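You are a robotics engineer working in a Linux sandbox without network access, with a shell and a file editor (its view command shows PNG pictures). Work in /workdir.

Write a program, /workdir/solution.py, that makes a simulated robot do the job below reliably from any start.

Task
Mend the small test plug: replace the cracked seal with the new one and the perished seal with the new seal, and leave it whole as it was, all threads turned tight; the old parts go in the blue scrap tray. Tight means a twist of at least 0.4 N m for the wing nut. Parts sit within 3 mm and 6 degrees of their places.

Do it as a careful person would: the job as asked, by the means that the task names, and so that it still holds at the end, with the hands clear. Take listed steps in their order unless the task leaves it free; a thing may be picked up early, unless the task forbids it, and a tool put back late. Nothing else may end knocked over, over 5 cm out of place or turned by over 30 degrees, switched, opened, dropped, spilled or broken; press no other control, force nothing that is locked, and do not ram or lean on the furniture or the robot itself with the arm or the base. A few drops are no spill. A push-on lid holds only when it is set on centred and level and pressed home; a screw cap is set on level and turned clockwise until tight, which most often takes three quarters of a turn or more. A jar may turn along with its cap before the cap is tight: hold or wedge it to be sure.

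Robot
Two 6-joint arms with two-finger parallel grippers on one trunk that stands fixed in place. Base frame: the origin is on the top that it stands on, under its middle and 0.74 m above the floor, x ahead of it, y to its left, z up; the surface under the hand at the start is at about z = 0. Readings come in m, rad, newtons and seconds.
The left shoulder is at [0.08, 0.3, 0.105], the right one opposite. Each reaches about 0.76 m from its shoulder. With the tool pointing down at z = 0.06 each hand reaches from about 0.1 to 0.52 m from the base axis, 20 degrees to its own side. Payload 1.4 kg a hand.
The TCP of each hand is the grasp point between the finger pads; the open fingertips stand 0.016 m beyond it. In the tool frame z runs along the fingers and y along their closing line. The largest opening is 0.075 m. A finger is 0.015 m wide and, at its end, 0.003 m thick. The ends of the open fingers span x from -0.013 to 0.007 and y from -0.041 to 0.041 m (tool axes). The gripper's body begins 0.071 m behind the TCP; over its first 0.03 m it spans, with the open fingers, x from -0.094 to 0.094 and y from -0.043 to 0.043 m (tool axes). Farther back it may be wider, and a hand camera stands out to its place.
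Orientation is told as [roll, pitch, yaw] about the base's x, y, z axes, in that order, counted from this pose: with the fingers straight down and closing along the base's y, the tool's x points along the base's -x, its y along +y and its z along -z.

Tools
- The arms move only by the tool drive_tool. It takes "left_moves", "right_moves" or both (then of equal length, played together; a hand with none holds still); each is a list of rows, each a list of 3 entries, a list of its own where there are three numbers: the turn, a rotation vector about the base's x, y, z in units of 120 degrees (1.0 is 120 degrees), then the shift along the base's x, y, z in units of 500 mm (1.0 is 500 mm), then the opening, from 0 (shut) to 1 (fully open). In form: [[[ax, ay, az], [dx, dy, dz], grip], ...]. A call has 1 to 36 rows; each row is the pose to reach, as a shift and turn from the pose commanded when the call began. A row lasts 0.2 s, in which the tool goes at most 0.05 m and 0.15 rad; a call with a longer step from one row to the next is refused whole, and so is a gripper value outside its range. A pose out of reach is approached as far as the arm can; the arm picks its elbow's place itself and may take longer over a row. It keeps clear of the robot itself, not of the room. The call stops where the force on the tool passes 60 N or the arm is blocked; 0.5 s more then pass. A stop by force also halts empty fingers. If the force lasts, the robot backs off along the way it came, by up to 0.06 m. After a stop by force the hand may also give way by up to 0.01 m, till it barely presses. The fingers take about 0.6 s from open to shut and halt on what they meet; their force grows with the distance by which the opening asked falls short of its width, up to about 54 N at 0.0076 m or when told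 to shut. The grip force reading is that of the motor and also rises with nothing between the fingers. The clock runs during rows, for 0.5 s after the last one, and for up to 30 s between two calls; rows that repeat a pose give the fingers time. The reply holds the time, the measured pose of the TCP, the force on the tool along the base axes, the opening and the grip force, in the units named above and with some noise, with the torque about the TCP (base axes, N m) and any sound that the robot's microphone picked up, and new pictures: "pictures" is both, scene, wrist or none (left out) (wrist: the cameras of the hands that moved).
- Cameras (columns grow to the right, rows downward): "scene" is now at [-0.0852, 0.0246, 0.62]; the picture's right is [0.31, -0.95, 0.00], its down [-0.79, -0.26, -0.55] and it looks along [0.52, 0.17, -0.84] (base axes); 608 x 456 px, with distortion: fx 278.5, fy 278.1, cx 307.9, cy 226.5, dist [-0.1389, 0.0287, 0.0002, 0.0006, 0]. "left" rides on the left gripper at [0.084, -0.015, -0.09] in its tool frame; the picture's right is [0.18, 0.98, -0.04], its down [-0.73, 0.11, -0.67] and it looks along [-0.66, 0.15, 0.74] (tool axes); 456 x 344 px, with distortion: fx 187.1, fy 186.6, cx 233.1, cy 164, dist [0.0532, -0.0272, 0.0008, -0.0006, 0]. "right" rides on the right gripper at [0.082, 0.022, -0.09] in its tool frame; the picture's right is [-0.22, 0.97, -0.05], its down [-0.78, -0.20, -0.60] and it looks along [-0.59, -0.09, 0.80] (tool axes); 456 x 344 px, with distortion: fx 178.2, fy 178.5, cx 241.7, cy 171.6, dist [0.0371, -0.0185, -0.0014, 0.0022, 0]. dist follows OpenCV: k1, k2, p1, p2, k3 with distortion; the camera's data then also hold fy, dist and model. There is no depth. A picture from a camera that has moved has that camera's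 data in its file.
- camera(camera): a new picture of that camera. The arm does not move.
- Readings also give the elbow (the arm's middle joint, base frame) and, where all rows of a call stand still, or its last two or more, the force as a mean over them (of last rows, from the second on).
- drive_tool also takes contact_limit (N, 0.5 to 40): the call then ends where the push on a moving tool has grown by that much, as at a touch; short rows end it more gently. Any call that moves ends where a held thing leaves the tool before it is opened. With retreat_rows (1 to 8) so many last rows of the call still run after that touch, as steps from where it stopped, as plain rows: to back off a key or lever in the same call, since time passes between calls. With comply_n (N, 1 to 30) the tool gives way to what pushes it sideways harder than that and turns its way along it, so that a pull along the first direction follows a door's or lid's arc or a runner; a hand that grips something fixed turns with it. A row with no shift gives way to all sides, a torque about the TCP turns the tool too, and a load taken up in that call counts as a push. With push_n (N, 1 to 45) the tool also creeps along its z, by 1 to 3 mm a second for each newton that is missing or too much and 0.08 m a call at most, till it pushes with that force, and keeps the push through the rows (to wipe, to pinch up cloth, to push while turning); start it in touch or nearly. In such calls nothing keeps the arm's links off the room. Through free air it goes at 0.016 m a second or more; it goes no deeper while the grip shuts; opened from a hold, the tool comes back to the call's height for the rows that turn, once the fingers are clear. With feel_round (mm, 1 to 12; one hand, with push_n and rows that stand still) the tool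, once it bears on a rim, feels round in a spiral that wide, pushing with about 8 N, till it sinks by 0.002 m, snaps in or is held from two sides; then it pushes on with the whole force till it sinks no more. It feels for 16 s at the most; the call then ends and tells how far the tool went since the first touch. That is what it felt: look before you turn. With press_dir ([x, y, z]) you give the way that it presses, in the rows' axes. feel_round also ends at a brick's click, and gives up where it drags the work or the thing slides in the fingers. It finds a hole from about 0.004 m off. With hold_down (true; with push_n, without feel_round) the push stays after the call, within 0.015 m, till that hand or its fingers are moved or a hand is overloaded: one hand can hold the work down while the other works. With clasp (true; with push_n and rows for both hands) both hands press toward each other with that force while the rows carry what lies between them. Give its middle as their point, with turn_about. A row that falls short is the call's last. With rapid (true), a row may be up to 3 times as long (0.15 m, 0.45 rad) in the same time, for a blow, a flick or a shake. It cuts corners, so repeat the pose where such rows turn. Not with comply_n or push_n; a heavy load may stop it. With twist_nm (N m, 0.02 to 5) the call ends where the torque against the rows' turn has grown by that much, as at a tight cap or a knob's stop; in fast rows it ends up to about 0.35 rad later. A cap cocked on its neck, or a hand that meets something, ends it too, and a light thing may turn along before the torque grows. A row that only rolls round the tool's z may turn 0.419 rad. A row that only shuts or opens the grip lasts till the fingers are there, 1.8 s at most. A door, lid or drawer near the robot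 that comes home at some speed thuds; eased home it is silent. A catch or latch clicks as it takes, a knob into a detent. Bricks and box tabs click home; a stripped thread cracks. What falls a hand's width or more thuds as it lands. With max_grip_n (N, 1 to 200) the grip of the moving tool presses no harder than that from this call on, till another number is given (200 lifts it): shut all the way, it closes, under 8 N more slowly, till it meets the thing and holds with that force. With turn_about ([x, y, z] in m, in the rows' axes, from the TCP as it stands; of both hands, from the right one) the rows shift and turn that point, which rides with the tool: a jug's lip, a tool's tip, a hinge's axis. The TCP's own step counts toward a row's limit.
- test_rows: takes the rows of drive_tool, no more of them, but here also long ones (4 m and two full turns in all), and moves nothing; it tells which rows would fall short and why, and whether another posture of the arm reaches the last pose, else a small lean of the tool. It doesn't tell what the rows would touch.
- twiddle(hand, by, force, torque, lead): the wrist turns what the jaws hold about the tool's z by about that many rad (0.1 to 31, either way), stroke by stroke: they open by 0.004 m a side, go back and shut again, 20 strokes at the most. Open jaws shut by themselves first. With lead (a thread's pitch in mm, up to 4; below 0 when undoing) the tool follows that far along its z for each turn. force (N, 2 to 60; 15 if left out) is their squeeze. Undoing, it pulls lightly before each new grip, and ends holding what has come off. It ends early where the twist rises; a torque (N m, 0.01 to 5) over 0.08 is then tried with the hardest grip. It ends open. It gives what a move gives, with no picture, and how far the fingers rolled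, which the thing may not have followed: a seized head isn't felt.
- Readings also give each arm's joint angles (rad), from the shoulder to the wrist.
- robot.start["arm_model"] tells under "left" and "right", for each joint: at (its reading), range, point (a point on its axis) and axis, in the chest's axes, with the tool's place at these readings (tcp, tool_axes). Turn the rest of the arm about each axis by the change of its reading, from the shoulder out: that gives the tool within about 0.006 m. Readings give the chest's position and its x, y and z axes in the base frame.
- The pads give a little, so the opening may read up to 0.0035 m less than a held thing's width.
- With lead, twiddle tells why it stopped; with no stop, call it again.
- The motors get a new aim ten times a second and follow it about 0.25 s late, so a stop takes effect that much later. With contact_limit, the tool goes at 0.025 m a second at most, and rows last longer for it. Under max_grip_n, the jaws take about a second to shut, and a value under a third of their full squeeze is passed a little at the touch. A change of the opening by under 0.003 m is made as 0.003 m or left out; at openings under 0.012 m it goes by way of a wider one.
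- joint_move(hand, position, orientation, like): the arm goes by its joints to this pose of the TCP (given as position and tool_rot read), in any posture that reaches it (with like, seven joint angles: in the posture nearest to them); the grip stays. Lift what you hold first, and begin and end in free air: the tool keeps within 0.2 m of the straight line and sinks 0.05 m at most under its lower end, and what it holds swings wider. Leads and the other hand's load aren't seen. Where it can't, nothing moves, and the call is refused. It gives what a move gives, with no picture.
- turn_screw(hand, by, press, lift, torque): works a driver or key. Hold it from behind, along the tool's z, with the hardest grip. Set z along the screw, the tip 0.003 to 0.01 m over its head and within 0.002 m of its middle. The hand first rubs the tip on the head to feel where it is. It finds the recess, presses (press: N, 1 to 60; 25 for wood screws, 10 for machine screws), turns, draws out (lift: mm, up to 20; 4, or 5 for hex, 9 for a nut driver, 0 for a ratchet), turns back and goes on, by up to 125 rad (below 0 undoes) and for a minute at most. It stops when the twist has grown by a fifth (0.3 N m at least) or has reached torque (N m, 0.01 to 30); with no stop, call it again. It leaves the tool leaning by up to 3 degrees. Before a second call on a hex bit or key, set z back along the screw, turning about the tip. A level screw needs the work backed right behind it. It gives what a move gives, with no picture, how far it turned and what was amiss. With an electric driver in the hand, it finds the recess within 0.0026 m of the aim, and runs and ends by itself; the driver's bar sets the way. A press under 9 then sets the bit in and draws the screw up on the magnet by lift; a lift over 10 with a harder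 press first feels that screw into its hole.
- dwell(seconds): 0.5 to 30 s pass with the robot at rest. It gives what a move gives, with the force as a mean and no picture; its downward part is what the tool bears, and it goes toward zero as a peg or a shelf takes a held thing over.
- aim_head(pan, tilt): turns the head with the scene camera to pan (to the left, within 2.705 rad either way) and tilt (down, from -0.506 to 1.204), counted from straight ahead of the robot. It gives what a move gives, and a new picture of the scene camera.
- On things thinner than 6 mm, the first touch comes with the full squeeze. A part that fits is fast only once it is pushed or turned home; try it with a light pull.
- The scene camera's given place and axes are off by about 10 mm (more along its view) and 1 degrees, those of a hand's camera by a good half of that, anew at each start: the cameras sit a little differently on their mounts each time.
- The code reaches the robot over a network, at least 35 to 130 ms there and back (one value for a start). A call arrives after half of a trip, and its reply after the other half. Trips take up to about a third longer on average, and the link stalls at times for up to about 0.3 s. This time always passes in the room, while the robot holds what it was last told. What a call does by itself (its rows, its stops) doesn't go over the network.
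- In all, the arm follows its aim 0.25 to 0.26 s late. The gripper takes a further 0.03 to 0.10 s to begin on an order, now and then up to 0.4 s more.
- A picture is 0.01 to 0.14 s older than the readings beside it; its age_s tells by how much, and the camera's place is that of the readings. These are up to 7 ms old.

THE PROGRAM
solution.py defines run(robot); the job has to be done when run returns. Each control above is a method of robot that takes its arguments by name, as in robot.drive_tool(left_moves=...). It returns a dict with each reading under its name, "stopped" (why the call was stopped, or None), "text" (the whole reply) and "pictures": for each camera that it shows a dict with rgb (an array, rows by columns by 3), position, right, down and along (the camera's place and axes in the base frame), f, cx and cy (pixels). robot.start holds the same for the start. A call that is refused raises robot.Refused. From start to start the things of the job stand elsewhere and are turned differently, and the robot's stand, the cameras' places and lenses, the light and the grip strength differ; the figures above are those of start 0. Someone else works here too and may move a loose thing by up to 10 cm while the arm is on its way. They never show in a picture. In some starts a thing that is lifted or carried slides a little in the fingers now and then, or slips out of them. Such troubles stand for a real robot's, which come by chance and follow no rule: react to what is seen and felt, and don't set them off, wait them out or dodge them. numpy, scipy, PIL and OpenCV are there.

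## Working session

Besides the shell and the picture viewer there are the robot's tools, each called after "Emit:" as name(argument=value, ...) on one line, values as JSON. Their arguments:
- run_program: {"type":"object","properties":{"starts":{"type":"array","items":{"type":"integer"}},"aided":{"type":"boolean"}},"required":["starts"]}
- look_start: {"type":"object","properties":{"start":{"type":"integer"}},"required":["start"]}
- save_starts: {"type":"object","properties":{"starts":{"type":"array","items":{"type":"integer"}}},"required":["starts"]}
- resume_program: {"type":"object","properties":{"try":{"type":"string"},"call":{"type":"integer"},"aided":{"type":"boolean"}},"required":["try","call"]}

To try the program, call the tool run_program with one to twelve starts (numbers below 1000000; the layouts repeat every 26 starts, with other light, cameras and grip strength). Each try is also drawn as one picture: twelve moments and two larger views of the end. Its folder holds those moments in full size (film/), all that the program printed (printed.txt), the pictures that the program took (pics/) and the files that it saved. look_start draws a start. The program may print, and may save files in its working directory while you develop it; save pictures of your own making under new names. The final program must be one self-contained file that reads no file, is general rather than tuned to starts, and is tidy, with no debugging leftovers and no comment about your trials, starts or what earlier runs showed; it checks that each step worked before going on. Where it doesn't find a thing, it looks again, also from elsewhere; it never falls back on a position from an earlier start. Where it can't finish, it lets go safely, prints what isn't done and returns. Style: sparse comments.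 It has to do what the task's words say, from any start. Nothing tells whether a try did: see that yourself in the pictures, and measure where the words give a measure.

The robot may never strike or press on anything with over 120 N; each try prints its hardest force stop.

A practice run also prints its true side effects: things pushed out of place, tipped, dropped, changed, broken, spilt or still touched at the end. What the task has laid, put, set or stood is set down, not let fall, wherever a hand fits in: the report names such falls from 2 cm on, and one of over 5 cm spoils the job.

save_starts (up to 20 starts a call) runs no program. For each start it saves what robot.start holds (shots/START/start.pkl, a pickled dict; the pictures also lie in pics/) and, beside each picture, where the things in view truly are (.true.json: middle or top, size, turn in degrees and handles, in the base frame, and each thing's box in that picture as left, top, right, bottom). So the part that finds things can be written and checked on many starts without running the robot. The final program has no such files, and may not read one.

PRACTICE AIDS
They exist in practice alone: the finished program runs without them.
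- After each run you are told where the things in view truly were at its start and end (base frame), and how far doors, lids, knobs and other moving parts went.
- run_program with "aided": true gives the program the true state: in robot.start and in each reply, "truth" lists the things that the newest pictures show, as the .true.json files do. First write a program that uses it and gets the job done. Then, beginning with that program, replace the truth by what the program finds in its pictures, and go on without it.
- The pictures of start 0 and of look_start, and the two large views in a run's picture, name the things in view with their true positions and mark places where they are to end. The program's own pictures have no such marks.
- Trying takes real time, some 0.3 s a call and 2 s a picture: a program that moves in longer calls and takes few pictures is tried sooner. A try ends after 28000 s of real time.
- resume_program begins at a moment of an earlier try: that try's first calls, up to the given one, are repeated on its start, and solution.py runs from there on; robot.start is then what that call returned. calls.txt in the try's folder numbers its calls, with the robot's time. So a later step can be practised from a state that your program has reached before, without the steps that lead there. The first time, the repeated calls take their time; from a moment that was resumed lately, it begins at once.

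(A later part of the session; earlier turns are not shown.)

View /workdir/view/a.png

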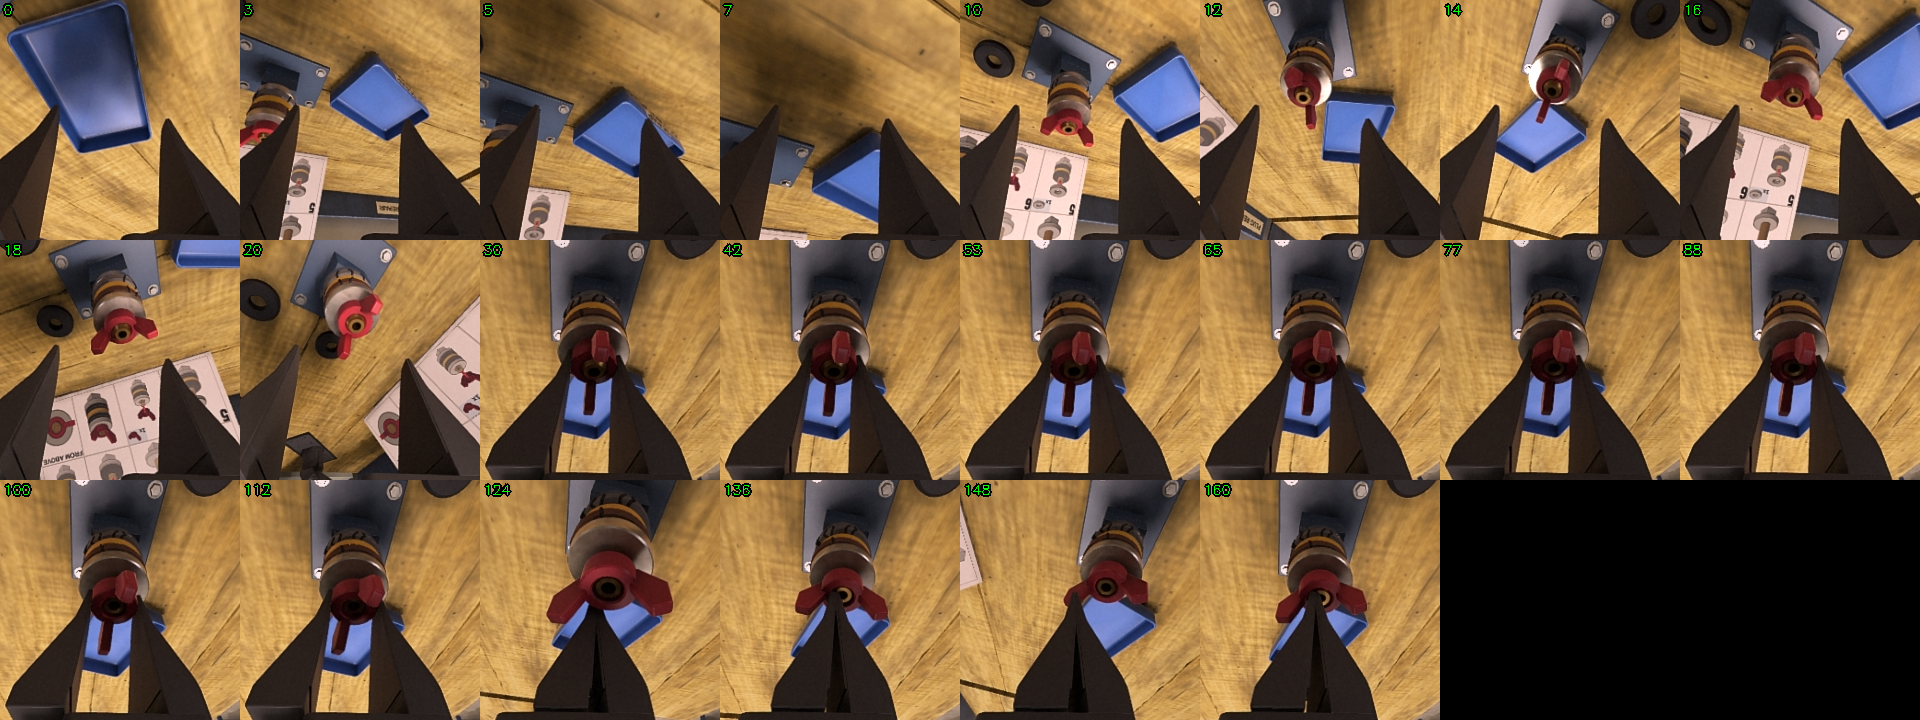

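```bash
cd /workdir && ls && cat build.sh && cat src/geo.py && cat src/survey.py
```

```text
build.sh
pics
runs
shots
solution.py
src
start0
tools
view
#!/bin/bash
# usage: build.sh file...   (joins src files into solution.py)
cd /workdir/src; for f in "$@"; do grep -v -E '^from (geo|survey|see0|arm0|sight|arm|scene|job) import' $f.py; done > ../solution.py
import cv2
import numpy as np
from scipy import ndimage, optimize
from scipy.spatial.transform import Rotation

cv2.setNumThreads(1)

DOWN = np.diag([-1.0, 1.0, -1.0])
UP = np.array([0.0, 0.0, 1.0])
SPAN = 0.075        # widest opening
TIP = 0.016         # fingertips beyond the TCP


def rotv(v):
    return cv2.Rodrigues(np.asarray(v, float))[0]


def logr(R):
    return Rotation.from_matrix(R).as_rotvec()


def rz(a):
    return rotv([0.0, 0.0, a])


def norm(v):
    return float(np.linalg.norm(v))


def wrap(a, period=2 * np.pi):
    return (a + period / 2) % period - period / 2


def skew(v):
    v = np.asarray(v)
    S = np.zeros(v.shape + (3,))
    S[..., 0, 1], S[..., 0, 2], S[..., 1, 2] = -v[..., 2], v[..., 1], -v[..., 0]
    return S - np.swapaxes(S, -1, -2)


class Pose:
    def __init__(self, R=np.eye(3), p=np.zeros(3)):
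        self.R, self.p = np.array(R, float), np.array(p, float)

    def __matmul__(self, other):
        return Pose(self.R @ other.R, self.R @ other.p + self.p)

    def __call__(self, points):
        return np.asarray(points) @ self.R.T + self.p

    def inv(self):
        return Pose(self.R.T, -self.R.T @ self.p)

    def nudged(self, d):
        return Pose(rotv(d[3:6]) @ self.R, self.p + d[:3])

    def minus(self, other):
        return np.r_[self.p - other.p, logr(self.R @ other.R.T)]


class Lens:
    def __init__(self, picture):
        self.f = np.array([picture["f"], picture.get("fy", picture["f"])])
        self.c = np.array([picture["cx"], picture["cy"]]) - 0.5
        self.dist = np.array(picture.get("dist", np.zeros(5)), float)
        self.size = np.array(picture["rgb"].shape[1::-1])
        k1, k2, _, _, k3 = self.dist
        r = np.linspace(0, 3, 600)
        bent = r * (1 + k1 * r**2 + k2 * r**4 + k3 * r**6)
        flat = np.nonzero(np.diff(bent) < 0.1 * r[1])[0]
        n = flat[0] if len(flat) else len(r)
        self.r, self.bent = r[:n], bent[:n]

    def _tangential(self, x, y):
        p1, p2 = self.dist[2:4]
        r2 = x * x + y * y
        return 2 * p1 * x * y + p2 * (r2 + 2 * x * x), p1 * (r2 + 2 * y * y) + 2 * p2 * x * y

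    def pixels(self, points):
        z = np.maximum(points[..., 2], 1e-4)
        x, y = points[..., 0] / z, points[..., 1] / z
        r2 = x * x + y * y
        k1, k2, _, _, k3 = self.dist
        gain = np.where(r2 < self.r[-1] ** 2, 1 + r2 * (k1 + r2 * (k2 + r2 * k3)), 1.5)
        tx, ty = self._tangential(np.clip(x, -3, 3), np.clip(y, -3, 3))
        return np.stack([x * gain + tx, y * gain + ty], -1) * self.f + self.c

    def rays(self, pixels):
        seen = (np.asarray(pixels, float) - self.c) / self.f
        xy = seen
        for _ in range(3):
            radial = seen - np.stack(self._tangential(xy[..., 0], xy[..., 1]), -1)
            bent = np.maximum(np.linalg.norm(radial, axis=-1, keepdims=True), 1e-9)
            xy = radial * np.interp(bent, self.bent, self.r) / bent
        return np.concatenate([xy, np.ones_like(xy[..., :1])], -1)

    def inside(self, pixels, margin=0):
        return np.all((pixels >= margin) & (pixels <= self.size - 1 - margin), -1)


def camera_pose(picture):
    u, _, vt = np.linalg.svd(np.array([picture["right"], picture["down"], picture["along"]]).T)
    return Pose(u @ vt, picture["position"])


class View:
    """A picture with the pose of its camera."""

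    def __init__(self, picture, pose=None):
        self.rgb = np.ascontiguousarray(picture["rgb"])
        self.lens = Lens(picture)
        self.pose = pose or camera_pose(picture)
        self.hidden = np.zeros(self.rgb.shape[:2], bool)
        self.wood = self.grain = self.q = self.gap = None
        self.free, self.agreed = True, 0

    def pixels(self, points):
        return self.lens.pixels(self.pose.inv()(points))

    def on_level(self, pixels, z):
        d = self.lens.rays(pixels) @ self.pose.R.T
        return self.pose.p + d * (z - self.pose.p[2]) / np.minimum(d[..., 2:], -1e-3)


class Chain:
    """Kinematics of one arm."""

    def __init__(self, model, chest):
        use = [i for i, axis in enumerate(model["axis"]) if norm(axis) > 0.5]
        self.use = use
        self.at = np.array(model["at"])[use]
        self.limits = np.array(model["range"])[use]
        self.points = np.array(model["point"])[use] + chest
        self.axes = np.array([np.array(model["axis"][i]) / norm(model["axis"][i]) for i in use])
        u, _, vt = np.linalg.svd(np.array(model["tool_axes"]).T)
        self.tool = Pose(u @ vt, np.array(model["tcp"]) + chest)
        self.foot = self.points[0, :2]

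    def forward(self, q):
        T, points, axes = Pose(), [], []
        for point, axis, angle in zip(self.points, self.axes, q - self.at):
            points.append(T(point))
            axes.append(T.R @ axis)
            R = rotv(axis * angle)
            T = T @ Pose(R, point - R @ point)
        T = T @ self.tool
        axes = np.array(axes)
        return T, np.vstack([np.cross(axes, T.p - np.array(points)).T, axes.T])
from geo import *


CELL = 0.00125
APEX = np.array([0.003, 0.0015, 0.0178])      # outline tip of a finger, y from its pad


def blur(image, sigma):
    return cv2.GaussianBlur(image, (0, 0), sigma)


def hull_mask(shape, pixels):
    mask = np.zeros(shape[:2], np.uint8)
    cv2.fillConvexPoly(mask, cv2.convexHull(np.clip(pixels, -3000, 3000).round().astype(np.int32)), 1)
    return mask > 0


def box(xs, ys, zs):
    return np.array([[x, y, z] for x in xs for y in ys for z in zs], float)


def hand_mask(view, mount, gap, margin):
    solids = [box((-0.09, 0.0), (-0.06, 0.06), (-0.066, -0.12))]
    for side in (-1, 1):
        end = box((-0.012, 0.001 + margin), (-margin, 0.003 + margin), (TIP + margin,))
        pad = box((-0.016, 0.008 + margin), (-margin, 0.007 + margin), (0.0,))
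        root = box((-0.045, 0.012 + margin), (-margin, 0.03 + margin), (-0.07,))
        solids.append((np.vstack([end, pad, root]) + [0, gap / 2, 0]) * [1, side, 1])
    return np.any([hull_mask(view.rgb.shape, view.lens.pixels(mount.inv()(s))) for s in solids], 0)


def tones(rgb, sigma):
    """Log brightness, red over green and green over blue."""
    L = np.log(blur(rgb.astype(np.float32), sigma) + 6)
    return np.dstack([L.mean(2), L[..., 0] - L[..., 1], L[..., 1] - L[..., 2]])


def wood_tone(view, tone):
    v, u = np.mgrid[0:tone.shape[0]:4, 0:tone.shape[1]:4]
    d = view.lens.rays(np.dstack([u, v])) @ view.pose.R.T
    sample = tone[v, u]
    below = (d[..., 2] < -0.65 * np.linalg.norm(d, axis=2)) & ~view.hidden[v, u]
    warm = below & (sample[..., 1] + sample[..., 2] > 0.2)
    return np.median(sample[warm] if warm.sum() > 50 else sample.reshape(-1, 3), 0)


def wood_mask(view):
    tone = tones(view.rgb, 1.2)
    light, red, green = wood_tone(view, tone)
    warmth = (tone[..., 1] + tone[..., 2]) / max(red + green, 0.1)
    glare = tone[..., 0] > 5.3
    mask = (np.abs(tone[..., 1] - red) < 0.2) & (warmth > 0.55) & (warmth < 2.0) | glare & (warmth > 0.3)
    mask &= (tone[..., 0] > light - 1.0) & ~view.hidden
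    mask = cv2.morphologyEx(mask.astype(np.uint8), cv2.MORPH_CLOSE, np.ones((5, 5)))
    return cv2.erode(mask, np.ones((5, 5)))


class Grain:
    """The wood grain of one picture, as seen from straight above."""

    def __init__(self, view):
        if view.wood is None:
            view.wood = wood_mask(view)
        self.pose = view.pose
        radius = np.clip(2.0 * self.pose.p[2], 0.1, 0.36)
        self.origin = np.floor((self.pose.p[:2] - radius) / CELL).astype(int)
        n = int(2 * radius / CELL) // 4 * 4
        steps = np.arange(0, n, 4) + 1.5
        x, y = np.meshgrid(steps + self.origin[0], steps + self.origin[1])
        pixels = np.clip(view.pixels(np.dstack([x, y, 0 * x]) * CELL), -1e4, 1e4)
        pixels = cv2.resize(pixels.astype(np.float32), (n, n))
        disc = cv2.circle(np.zeros((n, n), np.float32), (n // 2, n // 2), n // 2 - 3, 1, -1)
        self.mask = mask = cv2.remap(view.wood, pixels, None, cv2.INTER_NEAREST) * disc
        grey = np.log(blur(view.rgb.astype(np.float32).mean(2), 0.5) + 10)
        grey = cv2.remap(grey, pixels, None, cv2.INTER_LINEAR, borderMode=cv2.BORDER_REPLICATE)

        def mean(image, sigma):
            return blur(image * mask, sigma) / (blur(mask, sigma) + 1e-6)

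        band = (mean(grey, 0.9) - mean(grey, 4)) * mask
        self.image = band / np.sqrt(mean(band * band, 5) + 1e-4)
        self.cover = cv2.blur(mask, (29, 29))

    def rays(self, cells):
        points = self.pose.inv()(np.c_[cells * CELL, np.zeros(len(cells))])
        return points / points[:, 2:]

    def overlap(self, other):
        lo = np.maximum(self.origin, other.origin)
        hi = np.minimum(self.origin + len(self.mask), other.origin + len(other.mask))
        if (hi <= lo).any():
            return 0.0
        a, b = (g.mask[lo[1] - g.origin[1]:hi[1] - g.origin[1]:4, lo[0] - g.origin[0]:hi[0] - g.origin[0]:4]
                for g in (self, other))
        return float((a * b).sum())

    def match(self, other, reach, half=14, stride=16):
        """Rays to the same patches in both pictures, and the weight of each pair."""
        found, wide = [], half + reach
        for y in range(half, len(self.mask) - half, stride):
            for x in range(half, len(self.mask) - half, stride):
                u, v = self.origin - other.origin + (x, y)
                if (self.cover[y, x] < 0.75 or min(u, v) < wide or max(u, v) >= len(other.mask) - wide
                        or other.cover[v, u] < 0.65):
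                    continue
                score = cv2.matchTemplate(other.image[v - wide:v + wide + 1, u - wide:u + wide + 1],
                                          self.image[y - half:y + half + 1, x - half:x + half + 1],
                                          cv2.TM_CCORR_NORMED)
                _, best, _, (i, j) = cv2.minMaxLoc(score)
                if best < 0.5 or min(i, j) == 0 or max(i, j) == 2 * reach:
                    continue
                n = score[j - 1:j + 2, i - 1:i + 2].astype(float)
                mixed = (n[0, 2] + n[2, 0] - n[2, 2] - n[0, 0]) / 4
                curve = np.array([[2 * best - n[1, 0] - n[1, 2], mixed], [mixed, 2 * best - n[0, 1] - n[2, 1]]])
                if np.linalg.det(curve) < 1e-4:
                    continue
                fine = np.linalg.solve(curve, np.array([n[1, 2] - n[1, 0], n[2, 1] - n[0, 1]]) / 2)
                if np.abs(fine).max() < 1.2:
                    cell = self.origin + (x, y)
                    weight = np.linalg.cholesky(curve * 30 * best / (1.05 - best)).T
                    found.append((cell, cell + (i - reach, j - reach) + fine, weight))
        if not found:
            return None
        here, there, weight = map(np.array, zip(*found))
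        rays = other.rays(there)
        stretch = np.stack([(other.rays(there + e) - rays)[:, :2] for e in np.eye(2)], 2)
        return self.rays(here), rays, weight @ np.linalg.inv(stretch)


def transfer(a, b, rays_a, rays_b, weight):
    """Misfit of bench points carried from camera a to camera b, and its derivatives."""
    d = rays_a @ a.R.T
    d = d / d[:, 2:]
    X = a.p - d * a.p[2]
    seen = (X - b.p) @ b.R
    uv = seen[:, :2] / seen[:, 2:]
    P = np.concatenate([np.broadcast_to(np.eye(2), (len(X), 2, 2)), -uv[:, :, None]], 2) / seen[:, 2, None, None]
    G = weight @ P @ b.R.T
    M = G @ (np.eye(3) - d[:, :, None] * UP)
    misfit = (weight @ (uv - rays_b[:, :2])[:, :, None])[:, :, 0]
    return misfit, np.concatenate([M, -M @ skew(X - a.p)], 2), np.concatenate([-G, G @ skew(X - b.p)], 2)


class Survey:
    """Learns where one hand truly is from the grain that its camera sees. The bench top is z = 0.

    Unknowns: camera mount (6), joint offsets (6), height of the base (1) and its lean (2).
    """

    SPREAD = np.array([0.006] * 3 + [0.01] * 3 + [0.002, 0.01, 0.015, 0.04, 0.04, 0.04] + [0.008, 0.005, 0.005])
    USUAL = np.r_[np.zeros(14), -0.013]
    SLACK = np.radians([0.13, 0.1, 0.1, 0.1, 0.12, 0.1])

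    def __init__(self, chain, mount):
        self.chain, self.given_mount = chain, mount
        self.x = self.USUAL.copy()
        self.views, self.links, self.tips = [], [], []
        self.settled = False

    @property
    def mount(self):
        return self.given_mount.nudged(self.x[:6])

    @property
    def base(self):
        R, foot = rotv([*self.x[13:], 0.0]), np.r_[self.chain.foot, 0.0]
        return Pose(R, foot - R @ foot + UP * self.x[12])

    def tool(self, q):
        return self.base @ self.chain.forward(q + self.x[6:12])[0]

    def _kinematic(self, view):
        base = self.base
        tool, J = self.chain.forward(view.q + self.x[6:12])
        tool = base @ tool
        camera = tool @ self.mount
        J = np.kron(np.eye(2), base.R) @ J
        J[:3] -= skew(camera.p - tool.p) @ J[3:]
        lean = np.vstack([-skew(camera.p - np.r_[self.chain.foot, 0.0]), np.eye(3)])[:, :2]
        W = np.linalg.inv(J) / self.SLACK[:, None] * (1.0 if view.free else 0.1)
        Jx = np.hstack([np.kron(np.eye(2), tool.R), J, np.eye(6)[:, 2:3], lean])
        return W @ view.pose.minus(camera), W, -W @ Jx

    def _tip_misfit(self, x):
        back = self.given_mount.nudged(x[:6]).inv()
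        return np.concatenate([self.views[0].lens.pixels(back(point)) - pixel for point, pixel in self.tips]) / 0.4

    def _adjust(self, views, links, scales, calibrate):
        slot = {id(v): slice(15 + 6 * i, 21 + 6 * i) for i, v in enumerate(views)}
        own = slice(0, 15)
        agreed = 0
        for scale in scales:
            H, g = np.zeros((15 + 6 * len(views),) * 2), np.zeros(15 + 6 * len(views))

            def add(misfit, *blocks):
                for rows, A in blocks:
                    g[rows] += A.T @ misfit
                    for columns, B in blocks:
                        H[rows, columns] += A.T @ B

            add((self.x - self.USUAL) / self.SPREAD * calibrate, (own, np.diag(1 / self.SPREAD)))
            if self.tips and calibrate:
                misfit = self._tip_misfit(self.x)
                add(misfit, (own, np.array([self._tip_misfit(self.x + 1e-5 * e) - misfit for e in np.eye(15)]).T / 1e-5))
            for view in views:
                misfit, Jv, Jx = self._kinematic(view)
                w = (1 + misfit @ misfit / 30) ** -0.25
                add(w * misfit, (slot[id(view)], w * Jv), (own, w * Jx * calibrate))
            agreed = 0
            for a, b, pairs in links:
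                misfit, Ja, Jb = transfer(a.pose, b.pose, *pairs)
                error = np.linalg.norm(misfit, axis=1)
                agreed += (error < 2.5).sum() * (a is views[-1])
                w = 0.6 / (1 + (error / scale) ** 2)
                add((misfit * w[:, None]).ravel(), *[(slot[id(v)], (J * w[:, None, None]).reshape(-1, 6))
                                                     for v, J in ((a, Ja), (b, Jb)) if id(v) in slot])
            step = -np.linalg.solve(H, g)
            self.x = self.x + step[own]
            for view in views:
                view.pose = view.pose.nudged(step[slot[id(view)]])
        return agreed

    def _link(self, view, reach):
        view.grain = Grain(view)
        nearest = sorted(self.views, key=lambda other: -view.grain.overlap(other.grain))[:4]
        pairs = [(other, view.grain.match(other.grain, reach)) for other in nearest]
        return [(view, other, found) for other, found in pairs if found]

    def place(self, view):
        """Sets the pose of a new view; until settled, it also refines the arm's geometry."""
        view.pose = guess = self.tool(view.q) @ self.mount
        if self.settled:
            links = self._link(view, 5 if view.free else 9)
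            view.agreed = self._adjust([view], links, (10, 6, 3, 3), False)
            if view.agreed < max(25, 0.5 * sum(len(link[2][0]) for link in links)):
                view.pose, view.agreed = guess, 0
            view.grain = None
            return
        for reach, scales in ((14, (40, 20, 10, 6)), (4, (5, 3, 3))):
            links = self._link(view, reach)
            if links:
                self._adjust([view], links, scales, False)
                view.agreed = self._adjust(self.views + [view], self.links + links, scales, True)
            for other in self.views + [view]:
                if np.abs(other.pose.minus(other.grain.pose) / np.repeat([0.002, 0.005], 3)).max() > 1:
                    other.grain = Grain(other)
        self.views.append(view)
        self.links += links

    def find_tips(self):
        """Ties the camera to the open fingers, which stand still in all pictures."""
        views = [v for v in self.views if v.gap > SPAN - 0.001]
        lens, back = views[0].lens, self.mount.inv()
        stack = np.percentile([v.rgb.mean(2) for v in views], 75, axis=0).astype(np.float32)
        self.tips = []
        for side in (-1, 1):
            point = (APEX + [0, SPAN / 2, 0]) * [1, side, 1]
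            tip, root = lens.pixels(back(np.array([point, point + [0.0, side * 0.003, -0.025]])))
            along = (tip - root) / norm(tip - root)
            a, b = np.meshgrid(np.arange(-22, 22, 0.2), np.arange(-22, 22, 0.2), indexing="ij")
            pixels = tip + a[..., None] * along + b[..., None] * [-along[1], along[0]]
            patch = cv2.remap(stack, pixels.astype(np.float32), None, cv2.INTER_CUBIC)
            dark, near = np.percentile(patch, 3), a > -99
            for _ in range(2):
                labels, _ = ndimage.label(patch < (dark + np.percentile(patch[near], 65)) / 2)
                if not labels[0].any():
                    return False
                finger = labels == np.bincount(labels[0][labels[0] > 0]).argmax()
                end = finger & (a > a[finger].max() - 1.5)
                near = np.hypot(a - a[end].mean(), b - b[end].mean()) < 6
            self.tips.append((point, tip + a[end].max() * along + b[end].mean() * np.array([-along[1], along[0]])))
        return True

    def settle(self):
        if not self.find_tips() or np.abs(self._tip_misfit(self.x)).max() > 25:
            self.tips = []
        self._adjust(self.views, self.links, (3, 3, 3), True)
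        for view in self.views:
            view.grain = Grain(view)
        self.settled = True
```

```bash
cd /workdir && cat src/see0.py && cat src/arm0.py && cat src/dev.py && cat src/e4.py && cat tools/ld.py tools/rp.py
```

```text
from survey import *

def circle(r, z, n=24):
    a = np.arange(n) * 2 * np.pi / n
    return np.c_[r * np.cos(a), r * np.sin(a), np.full(n, z)]
WING = np.array([[.0145, .0015], [.0288, .0175], [.0283, .0305], [.021, .0317], [.0112, .012]])
def nut_solids(wing=WING, hub=.0128, th=.003):
    return [np.vstack([circle(.015, 0), circle(.015, hub)])] + [np.array([[s * r, y, z] for r, z in wing for y in (-th, th)]) for s in (-1, 1)]
def from_above(view, image, centre, half, cell):
    g = np.arange(-half, half + cell / 2, cell)
    X = np.dstack(list(np.meshgrid(g, g)) + [np.zeros((len(g),) * 2)]) + centre
    return cv2.remap(image, view.pixels(X).astype(np.float32), None, cv2.INTER_LINEAR), X
def redness(view):
    t = tones(view.rgb, .6); w = wood_tone(view, t)
    return np.clip((t[..., 1] - np.maximum(t[..., 2], 0) * .5 - .45) / .15, -1, 1) * ~view.hidden
def meet(rays):
    w = np.ones(len(rays)); P = np.array([np.eye(3) - np.outer(d, d) / (d @ d) for _, d in rays]); o = np.array([p for p, _ in rays])
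    for sc in (.01, .005, .002, .001, .001):
        x = np.linalg.solve((P * w[:, None, None]).sum(0), np.einsum('n,nij,nj->i', w, P, o))
        e = np.linalg.norm(np.einsum('nij,nj->ni', P, x - o), axis=1); w = 1 / (1 + (e / sc) ** 2)
    return x, e
def find_bore(view, c, half=.012):
    s = c[2] / .123; cell = .0004
    im, X = from_above(view, np.log(view.rgb[..., :2].mean(2).astype(np.float32) + 25), c, half + .008, cell)
    g = np.arange(-17, 18) * cell / s; r = np.hypot(*np.meshgrid(g, g))
    a, b = r < .0032, (r > .004) & (r < .0062)
    resp = cv2.filter2D(im, -1, (b / b.sum() - a / a.sum()).astype(np.float32))[20:-20, 20:-20]
    j, i = np.unravel_index(resp.argmax(), resp.shape)
    return X[20 + j, 20 + i], resp.max()
class Sil:
    def __init__(s, view, evidence, centre, radius):
        px = view.pixels(centre + box(*[(-radius, radius)] * 3))
        s.lo = np.clip(px.min(0), 0, view.lens.size - 2).astype(int); hi = np.clip(px.max(0), s.lo + 2, view.lens.size).astype(int)
        s.e = cv2.resize(evidence[s.lo[1]:hi[1], s.lo[0]:hi[0]].astype(np.float32), None, fx=2, fy=2); s.view = view
    def mask(s, solids):
        m = np.zeros(s.e.shape, np.uint8)
        for P in solids:
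            px = (s.view.pixels(P) - s.lo) * 2 + .5
            cv2.fillConvexPoly(m, cv2.convexHull(np.clip(px * 16, -1e5, 1e5).astype(np.int32)), 1, 8, 4)
        return m
    def score(s, solids): return float((s.e * s.mask(solids)).sum()) / 4
def climb(f, x, steps, rounds=4):
    x = np.array(x, float); steps = np.array(steps, float); best = f(x)
    for _ in range(rounds):
        for _ in range(12):
            moved = False
            for i in np.nonzero(steps)[0]:
                for sg in (1, -1):
                    y = x.copy(); y[i] += sg * steps[i]; v = f(y)
                    if v > best: x, best, moved = y, v, True; break
            if not moved: break
        steps = steps / 2
    return x, best
NUT = nut_solids()
def fit_nut(views, c, s, steps, rad=.05):
    S = [Sil(v, redness(v), np.array(c) + [0, 0, .015], rad) for v in views]
    f = lambda x: sum(q.score([Pose(rz(x[3]), x[:3])(P * s) for P in NUT]) for q in S)
    a = max(np.arange(0, np.pi, .2), key=lambda a: f(np.r_[c, a]))
    return climb(f, np.r_[c, a], list(steps) + [.1], 5)
def find_plug(views, c):
    x, _ = fit_nut(views, [c[0], c[1], .105], 1, [.01, .01, .005], .07)
    top = x[:3] * [1, 1, .123 / .1045]
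    top, e = meet([(v.pose.p, find_bore(v, top, .006)[0] - v.pose.p) for v in views])
    return top, x, e
from see0 import *
class Arm:
    def __init__(s, robot, h):
        s.r, s.h, s.o = robot, h, robot.start
        s.chain = Chain(s.o['arm_model'][h], np.array([0, 0, .105])) if 'arm_model' in s.o else None
        if s.chain and h in s.o.get('pictures', {}): s.S = Survey(s.chain, s.read().inv() @ camera_pose(s.o['pictures'][h]))
        s.cmd = s.read(); s.g = 1.
    def read(s): return Pose(Rotation.from_euler('xyz', s.o[s.h + '_tool_rot']).as_matrix() @ DOWN, s.o[s.h + '_position'])
    @property
    def q(s): return np.array(s.o[s.h + '_joint angles'])[s.chain.use]
    @property
    def gap(s): return s.o[s.h + '_finger_gap']
    def pose(s): return s.S.tool(s.q)
    def az(s, p): return np.arctan2(*(np.array(p[:2]) - s.chain.foot)[::-1])
    def ik(s, T, q=None):
        q = s.q if q is None else q; T = s.S.base.inv() @ T; off = s.S.x[6:12]
        for _ in range(30):
            P, J = s.chain.forward(q + off); e = T.minus(P)
            if np.abs(e).max() < 1e-4: break
            d = np.linalg.solve(J.T @ J + 1e-5 * np.eye(6), J.T @ e); q = q + d / max(1, np.abs(d).max() / .4)
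        return q
    def at(s, p, yaw, tilt=0.):
        a = s.az(p)
        return Pose(rotv(tilt * np.array([np.sin(a), -np.cos(a), 0])) @ rz(yaw) @ DOWN, p)
    def show(s, tag=''):
        o = s.o; h = s.h; T = s.pose(); e = Rotation.from_matrix(T.R @ DOWN).as_euler('zyx') * 57.3
        extra = [l for l in o['text'].split('\n') if not l.startswith(('left', 'right', 't:', 'chest', 'head'))]
        if tag not in ('', 'fix'): dbg(s.r.n, tag, (T.p * 1e3).round(1), e.round(1), 'lag', (s.cmd.minus(s.read()) * np.repeat([1e3, 57.3], 3)).round(1), 'F', o[h + '_ft_force'], 'T', o[h + '_torque'], 'gap', o[h + '_finger_gap'] * 1e3, o[h + '_finger_force'], *[l[:150] for l in extra])
    def play(s, poses, g=None, tag='', **kw):
        if g is not None: s.g = g
        for k in range(0, len(poses), 36):
            part = poses[k:k + 36]
            rows = [[(d[3:] / np.radians(120)).tolist(), (d[:3] / .5).tolist(), s.g] for P in part for d in [P.minus(s.cmd)]]
            s.r.tag = tag
            s.o = s.r.drive_tool(**{s.h + '_moves': rows}, **kw); s.cmd = part[-1]
            s.show(tag)
            if s.o['stopped'] or 'push_n' in kw or 'comply_n' in kw: s.cmd = s.read()
            if s.o['stopped']: break
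    def toread(s, T): return s.chain.forward(s.ik(T))[0]
    def line(s, A, B, step, wstep):
        d = B.minus(A); n = max(1, int(np.ceil(max(norm(d[:3]) / step, norm(d[3:]) / wstep))))
        return [A.nudged(d * i / n) for i in range(1, n + 1)]
    def go(s, T, step=.03, wstep=.14, fix=0, **kw):
        R = s.toread(T); s.play(s.line(s.cmd, R, step, wstep), **kw)
        for _ in range(fix):
            e = R.minus(s.read())
            if norm(e[:3]) < .0007: break
            s.play([s.cmd.nudged(e * [1, 1, 1, .5, .5, .5])], tag='fix'); s.cmd = R
    def grip(s, g, n=2, **kw): s.play([s.cmd] * n, g=g, tag='grip', **kw)
    def look(s, free=True):
        o = s.r.camera(camera=s.h); s.truth = o.get('truth', [])
        if s.h + '_position' in o: s.o = o
        v = View(o['pictures'][s.h]); v.q = s.q; v.gap = s.gap; v.free = free
        v.hidden = hand_mask(v, s.S.mount, v.gap, .0015 if s.S.settled else .006)
        s.S.place(v); v.tool = v.pose @ s.S.mount.inv()
        if s.S.settled and v.agreed < 60: dbg(s.r.n, '   look', v.agreed, v.tool.p * 1e3, v.tool.minus(s.pose()) * np.repeat([1e3, 57.3], 3))
        return v
    def tell(s, *names):
        for t in s.truth:
            if t['name'] in names: dbg('      TRUE', t['name'], t['centre'], t.get('yaw'), t.get('tilt'), t.get('foot_top_z', t.get('top_z')))
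def thing(o, name): return [t for t in o['truth'] if t['name'] == name]
def survey(a, c, low):
    az = a.az(c); u = np.array([np.cos(az), np.sin(az), 0]); w = np.cross(UP, u); c = np.r_[c[:2], 0]
    r = norm(c[:2] - a.chain.foot); t = .15 + max(0, r - .3) * 1.8
    a.play(a.line(a.cmd, Pose(rotv([0, -.25, 0]) @ DOWN, [.33, a.cmd.p[1], .2]), .03, .14))
    a.go(a.at(low + UP * .2, az, .15)); a.look()
    a.go(a.at(low + UP * .14, az, .05)); a.look()
    a.go(a.at(low + UP * .07, az, 0)); a.look()
    a.go(a.at(low + UP * .2, az, .15))
    V = []
    for d, roll in ((-.06, 0), (-.02, .8), (-.01, 1.5), (-.02, 0), (-.02, -.8), (-.01, -1.5)):
        a.go(a.at(c + u * d + UP * .19, az + roll, t)); V.append(a.look())
    a.S.settle(); dbg('x', a.S.x * np.r_[[1e3] * 3, [57.3] * 9, 1e3, 57.3, 57.3], a.S._tip_misfit(a.S.x))
    top, x, e = find_plug(V, c); dbg('plug', top * 1e3, x * [1e3, 1e3, 1e3, 57.3], e * 1e3); a.tell('test plug body', 'wing nut', 'leaflet')
    a.go(a.at(c + UP * .19, az, t))
    return top, x[3], t
import pickle as _pk, time as _tm, builtins as _bi
_LOG = open("trace.txt", "w")
def dbg(*a):
    with np.printoptions(precision=2, suppress=True, linewidth=250):
        _bi.print(*[round(x, 3) if isinstance(x, float) else x for x in a], file=_LOG, flush=True)
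class Rec:
    def __init__(s, robot):
        s._r = robot; s._f = open("log.pkl", "wb"); s.n = 0; s.start = robot.start; s.Refused = robot.Refused; s.tag = ""
        _pk.dump(("start", {}, robot.start, ""), s._f)
    def __getattr__(s, name):
        def f(**kw):
            out = getattr(s._r, name)(**kw); s.n += 1
            _pk.dump((name, kw, out, s.tag), s._f); s._f.flush()
            return out
        return f
def run(robot):
    robot = Rec(robot); a = Arm(robot, 'left')
    c = np.array(thing(robot.start, 'wing nut')[0]['centre']); low = np.array([.27, .28, 0])
    top, ang, t = survey(a, c, low); s = top[2] / .123; az = a.az(top)
    P = lambda z: np.r_[top[:2], z]
    yaw = az - 1.57 + wrap(ang - az + 1.57, np.pi)
    z = .1049 * s + TIP + .0015
    for k in range(14):
        a.go(a.at(P(.175), az, .03), g=.6); a.go(a.at(P(.17), yaw, .0), fix=1)
        a.go(a.at(P(z), yaw), step=.015, fix=1)
        a.grip(0., max_grip_n=45.)
        a.play([a.toread(a.at(P(z + .001 * i / 24), yaw + np.pi * i / 24)) for i in range(1, 25)], tag='turn')
        z0 = a.pose().p[2]; z += .001
        a.go(a.at(P(z + .008), yaw + np.pi), step=.002, tag='pull'); a.look(False); a.tell('wing nut', 'test plug body')
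        if a.pose().p[2] > z0 + .004: break
        a.go(a.at(P(z), yaw + np.pi)); a.play([a.cmd] * 2, g=.6); a.go(a.at(P(.175), yaw + np.pi))
    a.go(a.at(P(.175), yaw + np.pi), step=.005, tag='lift'); a.look(); a.tell('wing nut', 'test plug body')
    a.go(a.at(P(.175), az, .05)); a.look()
    spots = [np.array([x, y, 0]) for x, y in ((.28, .29), (.21, .26), (.28, .37), (.21, .34), (.35, .39))]
    def park(p):
        a.go(a.at(p + UP * .17, 0, .05)); a.go(a.at(p + UP * .03, 0)); a.look(); a.go(a.at(p + UP * .015, 0), step=.003, tag='down')
        a.grip(1., 3); a.go(a.at(p + UP * .07, 0)); a.look(); a.go(a.at(p + UP * .17, 0, .05))
    park(spots[0])
    for name, foot, spot in zip(('pressure plate', 'perished seal', 'yellow spacer', 'cracked seal'), (.0949, .0824, .0724, .060), spots[1:]):
        dbg(name)
        a.go(a.at(P(.165), az, .03), fix=1); a.look(); a.tell(name)
        z = foot * s + TIP + .002
        a.go(a.at(P(z), az), step=.015, fix=2, tag='at'); a.look()
        a.grip(0., max_grip_n=12.); a.look(False)
        for dz in (.01, .02, .035):
            if z + dz < .16: a.go(a.at(P(z + dz), az), step=.004, tag='lift')
        a.go(a.at(P(.16), az), step=.004, tag='lift'); a.look(); a.tell(name, 'test plug body')
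        park(spot)
    a.go(a.at(P(.165), az, .03), fix=1); a.look()
    a.go(a.at(P(.1) - .07 * np.array([np.cos(az), np.sin(az), 0]) + UP * .07, az, .3)); a.look()
    a.go(a.at(P(.1) - .07 * np.array([np.cos(az), np.sin(az), 0]), az, .4)); a.look()
import pickle,glob,numpy as np,cv2
def load(run):
    d=sorted(glob.glob(f'/workdir/runs/{run}*'))[0] if not run.startswith('/') else run
    L=[]
    with open(d+'/log.pkl','rb') as f:
        while True:
            try: L.append(pickle.load(f))
            except (EOFError,pickle.UnpicklingError): break
    return L
def mosaic(ims,n,path,scale=1):
    ims=[cv2.resize(i,None,fx=scale,fy=scale,interpolation=cv2.INTER_CUBIC) if scale!=1 else i for i in ims]
    H=max(i.shape[0] for i in ims);W=max(i.shape[1] for i in ims)
    ims=[np.pad(i if i.ndim==3 else np.dstack([i]*3),((0,H-i.shape[0]),(0,W-i.shape[1]),(0,0))) for i in ims]
    while len(ims)%n: ims.append(np.zeros_like(ims[0]))
    cv2.imwrite(path,np.vstack([np.hstack(ims[i:i+n]) for i in range(0,len(ims),n)])[:,:,::-1])
def label(im,t):
    im=np.ascontiguousarray(im).copy()
    cv2.putText(im,str(t),(3,14),cv2.FONT_HERSHEY_SIMPLEX,.45,(0,0,0),3);cv2.putText(im,str(t),(3,14),cv2.FONT_HERSHEY_SIMPLEX,.45,(0,255,0),1);return im
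import sys,time;sys.path.insert(0,'/workdir/src')
from ld import *
from survey import *
np.set_printoptions(precision=2,suppress=True,linewidth=200)
U=np.repeat([1e3,57.3],3);UX=np.r_[U,[57.3]*6,1e3,57.3,57.3]
def toolpose(o,h): return Pose(Rotation.from_euler('xyz',o[h+'_tool_rot']).as_matrix()@DOWN,o[h+'_position'])
def replay(run,h='left',use=None,nset=99,verbose=False):
    L=load(run);st=L[0][2]
    S=Survey(Chain(st['arm_model'][h],[0,0,.105]),toolpose(st,h).inv()@camera_pose(st['pictures'][h]));V={}
    for n,(name,kw,o,tag) in enumerate(L):
        if h not in o.get('pictures',{}) or (use is not None and n not in use): continue
        v=View(o['pictures'][h]);v.q=np.array(o[h+'_joint angles'])[S.chain.use];v.gap=o[h+'_finger_gap'];v.tag=tag;v.o=o
        v.hidden=hand_mask(v,S.mount,v.gap,.0015 if S.settled else .006);t=time.time();g=S.tool(v.q)@S.mount
        S.place(v);V[n]=v
        if verbose: print(n,v.agreed,v.pose.minus(g)*U,round(time.time()-t,2))
        if len(V)==nset: S.settle()
    return L,S,V
def scene_thing(st,name): return [t for t in st['truth'] if t['name']==name]
if __name__=='__main__':
    for run in sys.argv[1:]:
        L,S,V=replay(run,use=[1,6,7,8,9,10,12,16,17,21,22,23,28,29,37] if run[:3]=='004' else [0,1,8,10,12,14,16,18,20,21,22],verbose=run==sys.argv[1])
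        print(run,S.x*UX,scene_thing(L[0][2],'leaflet')[0]['foot_top_z'][0])
        S.find_tips();m=S.mount;r=[m.R@S.views[0].lens.rays(px) for _,px in S.tips]
        # both tips share x and z
        A=np.c_[-r[0],r[1]];t=np.linalg.lstsq(A,[0,.078,0],rcond=None)[0]
        print('   tips',(m.p+t[0]*r[0])*1e3,(m.p+t[1]*r[1])*1e3)
```

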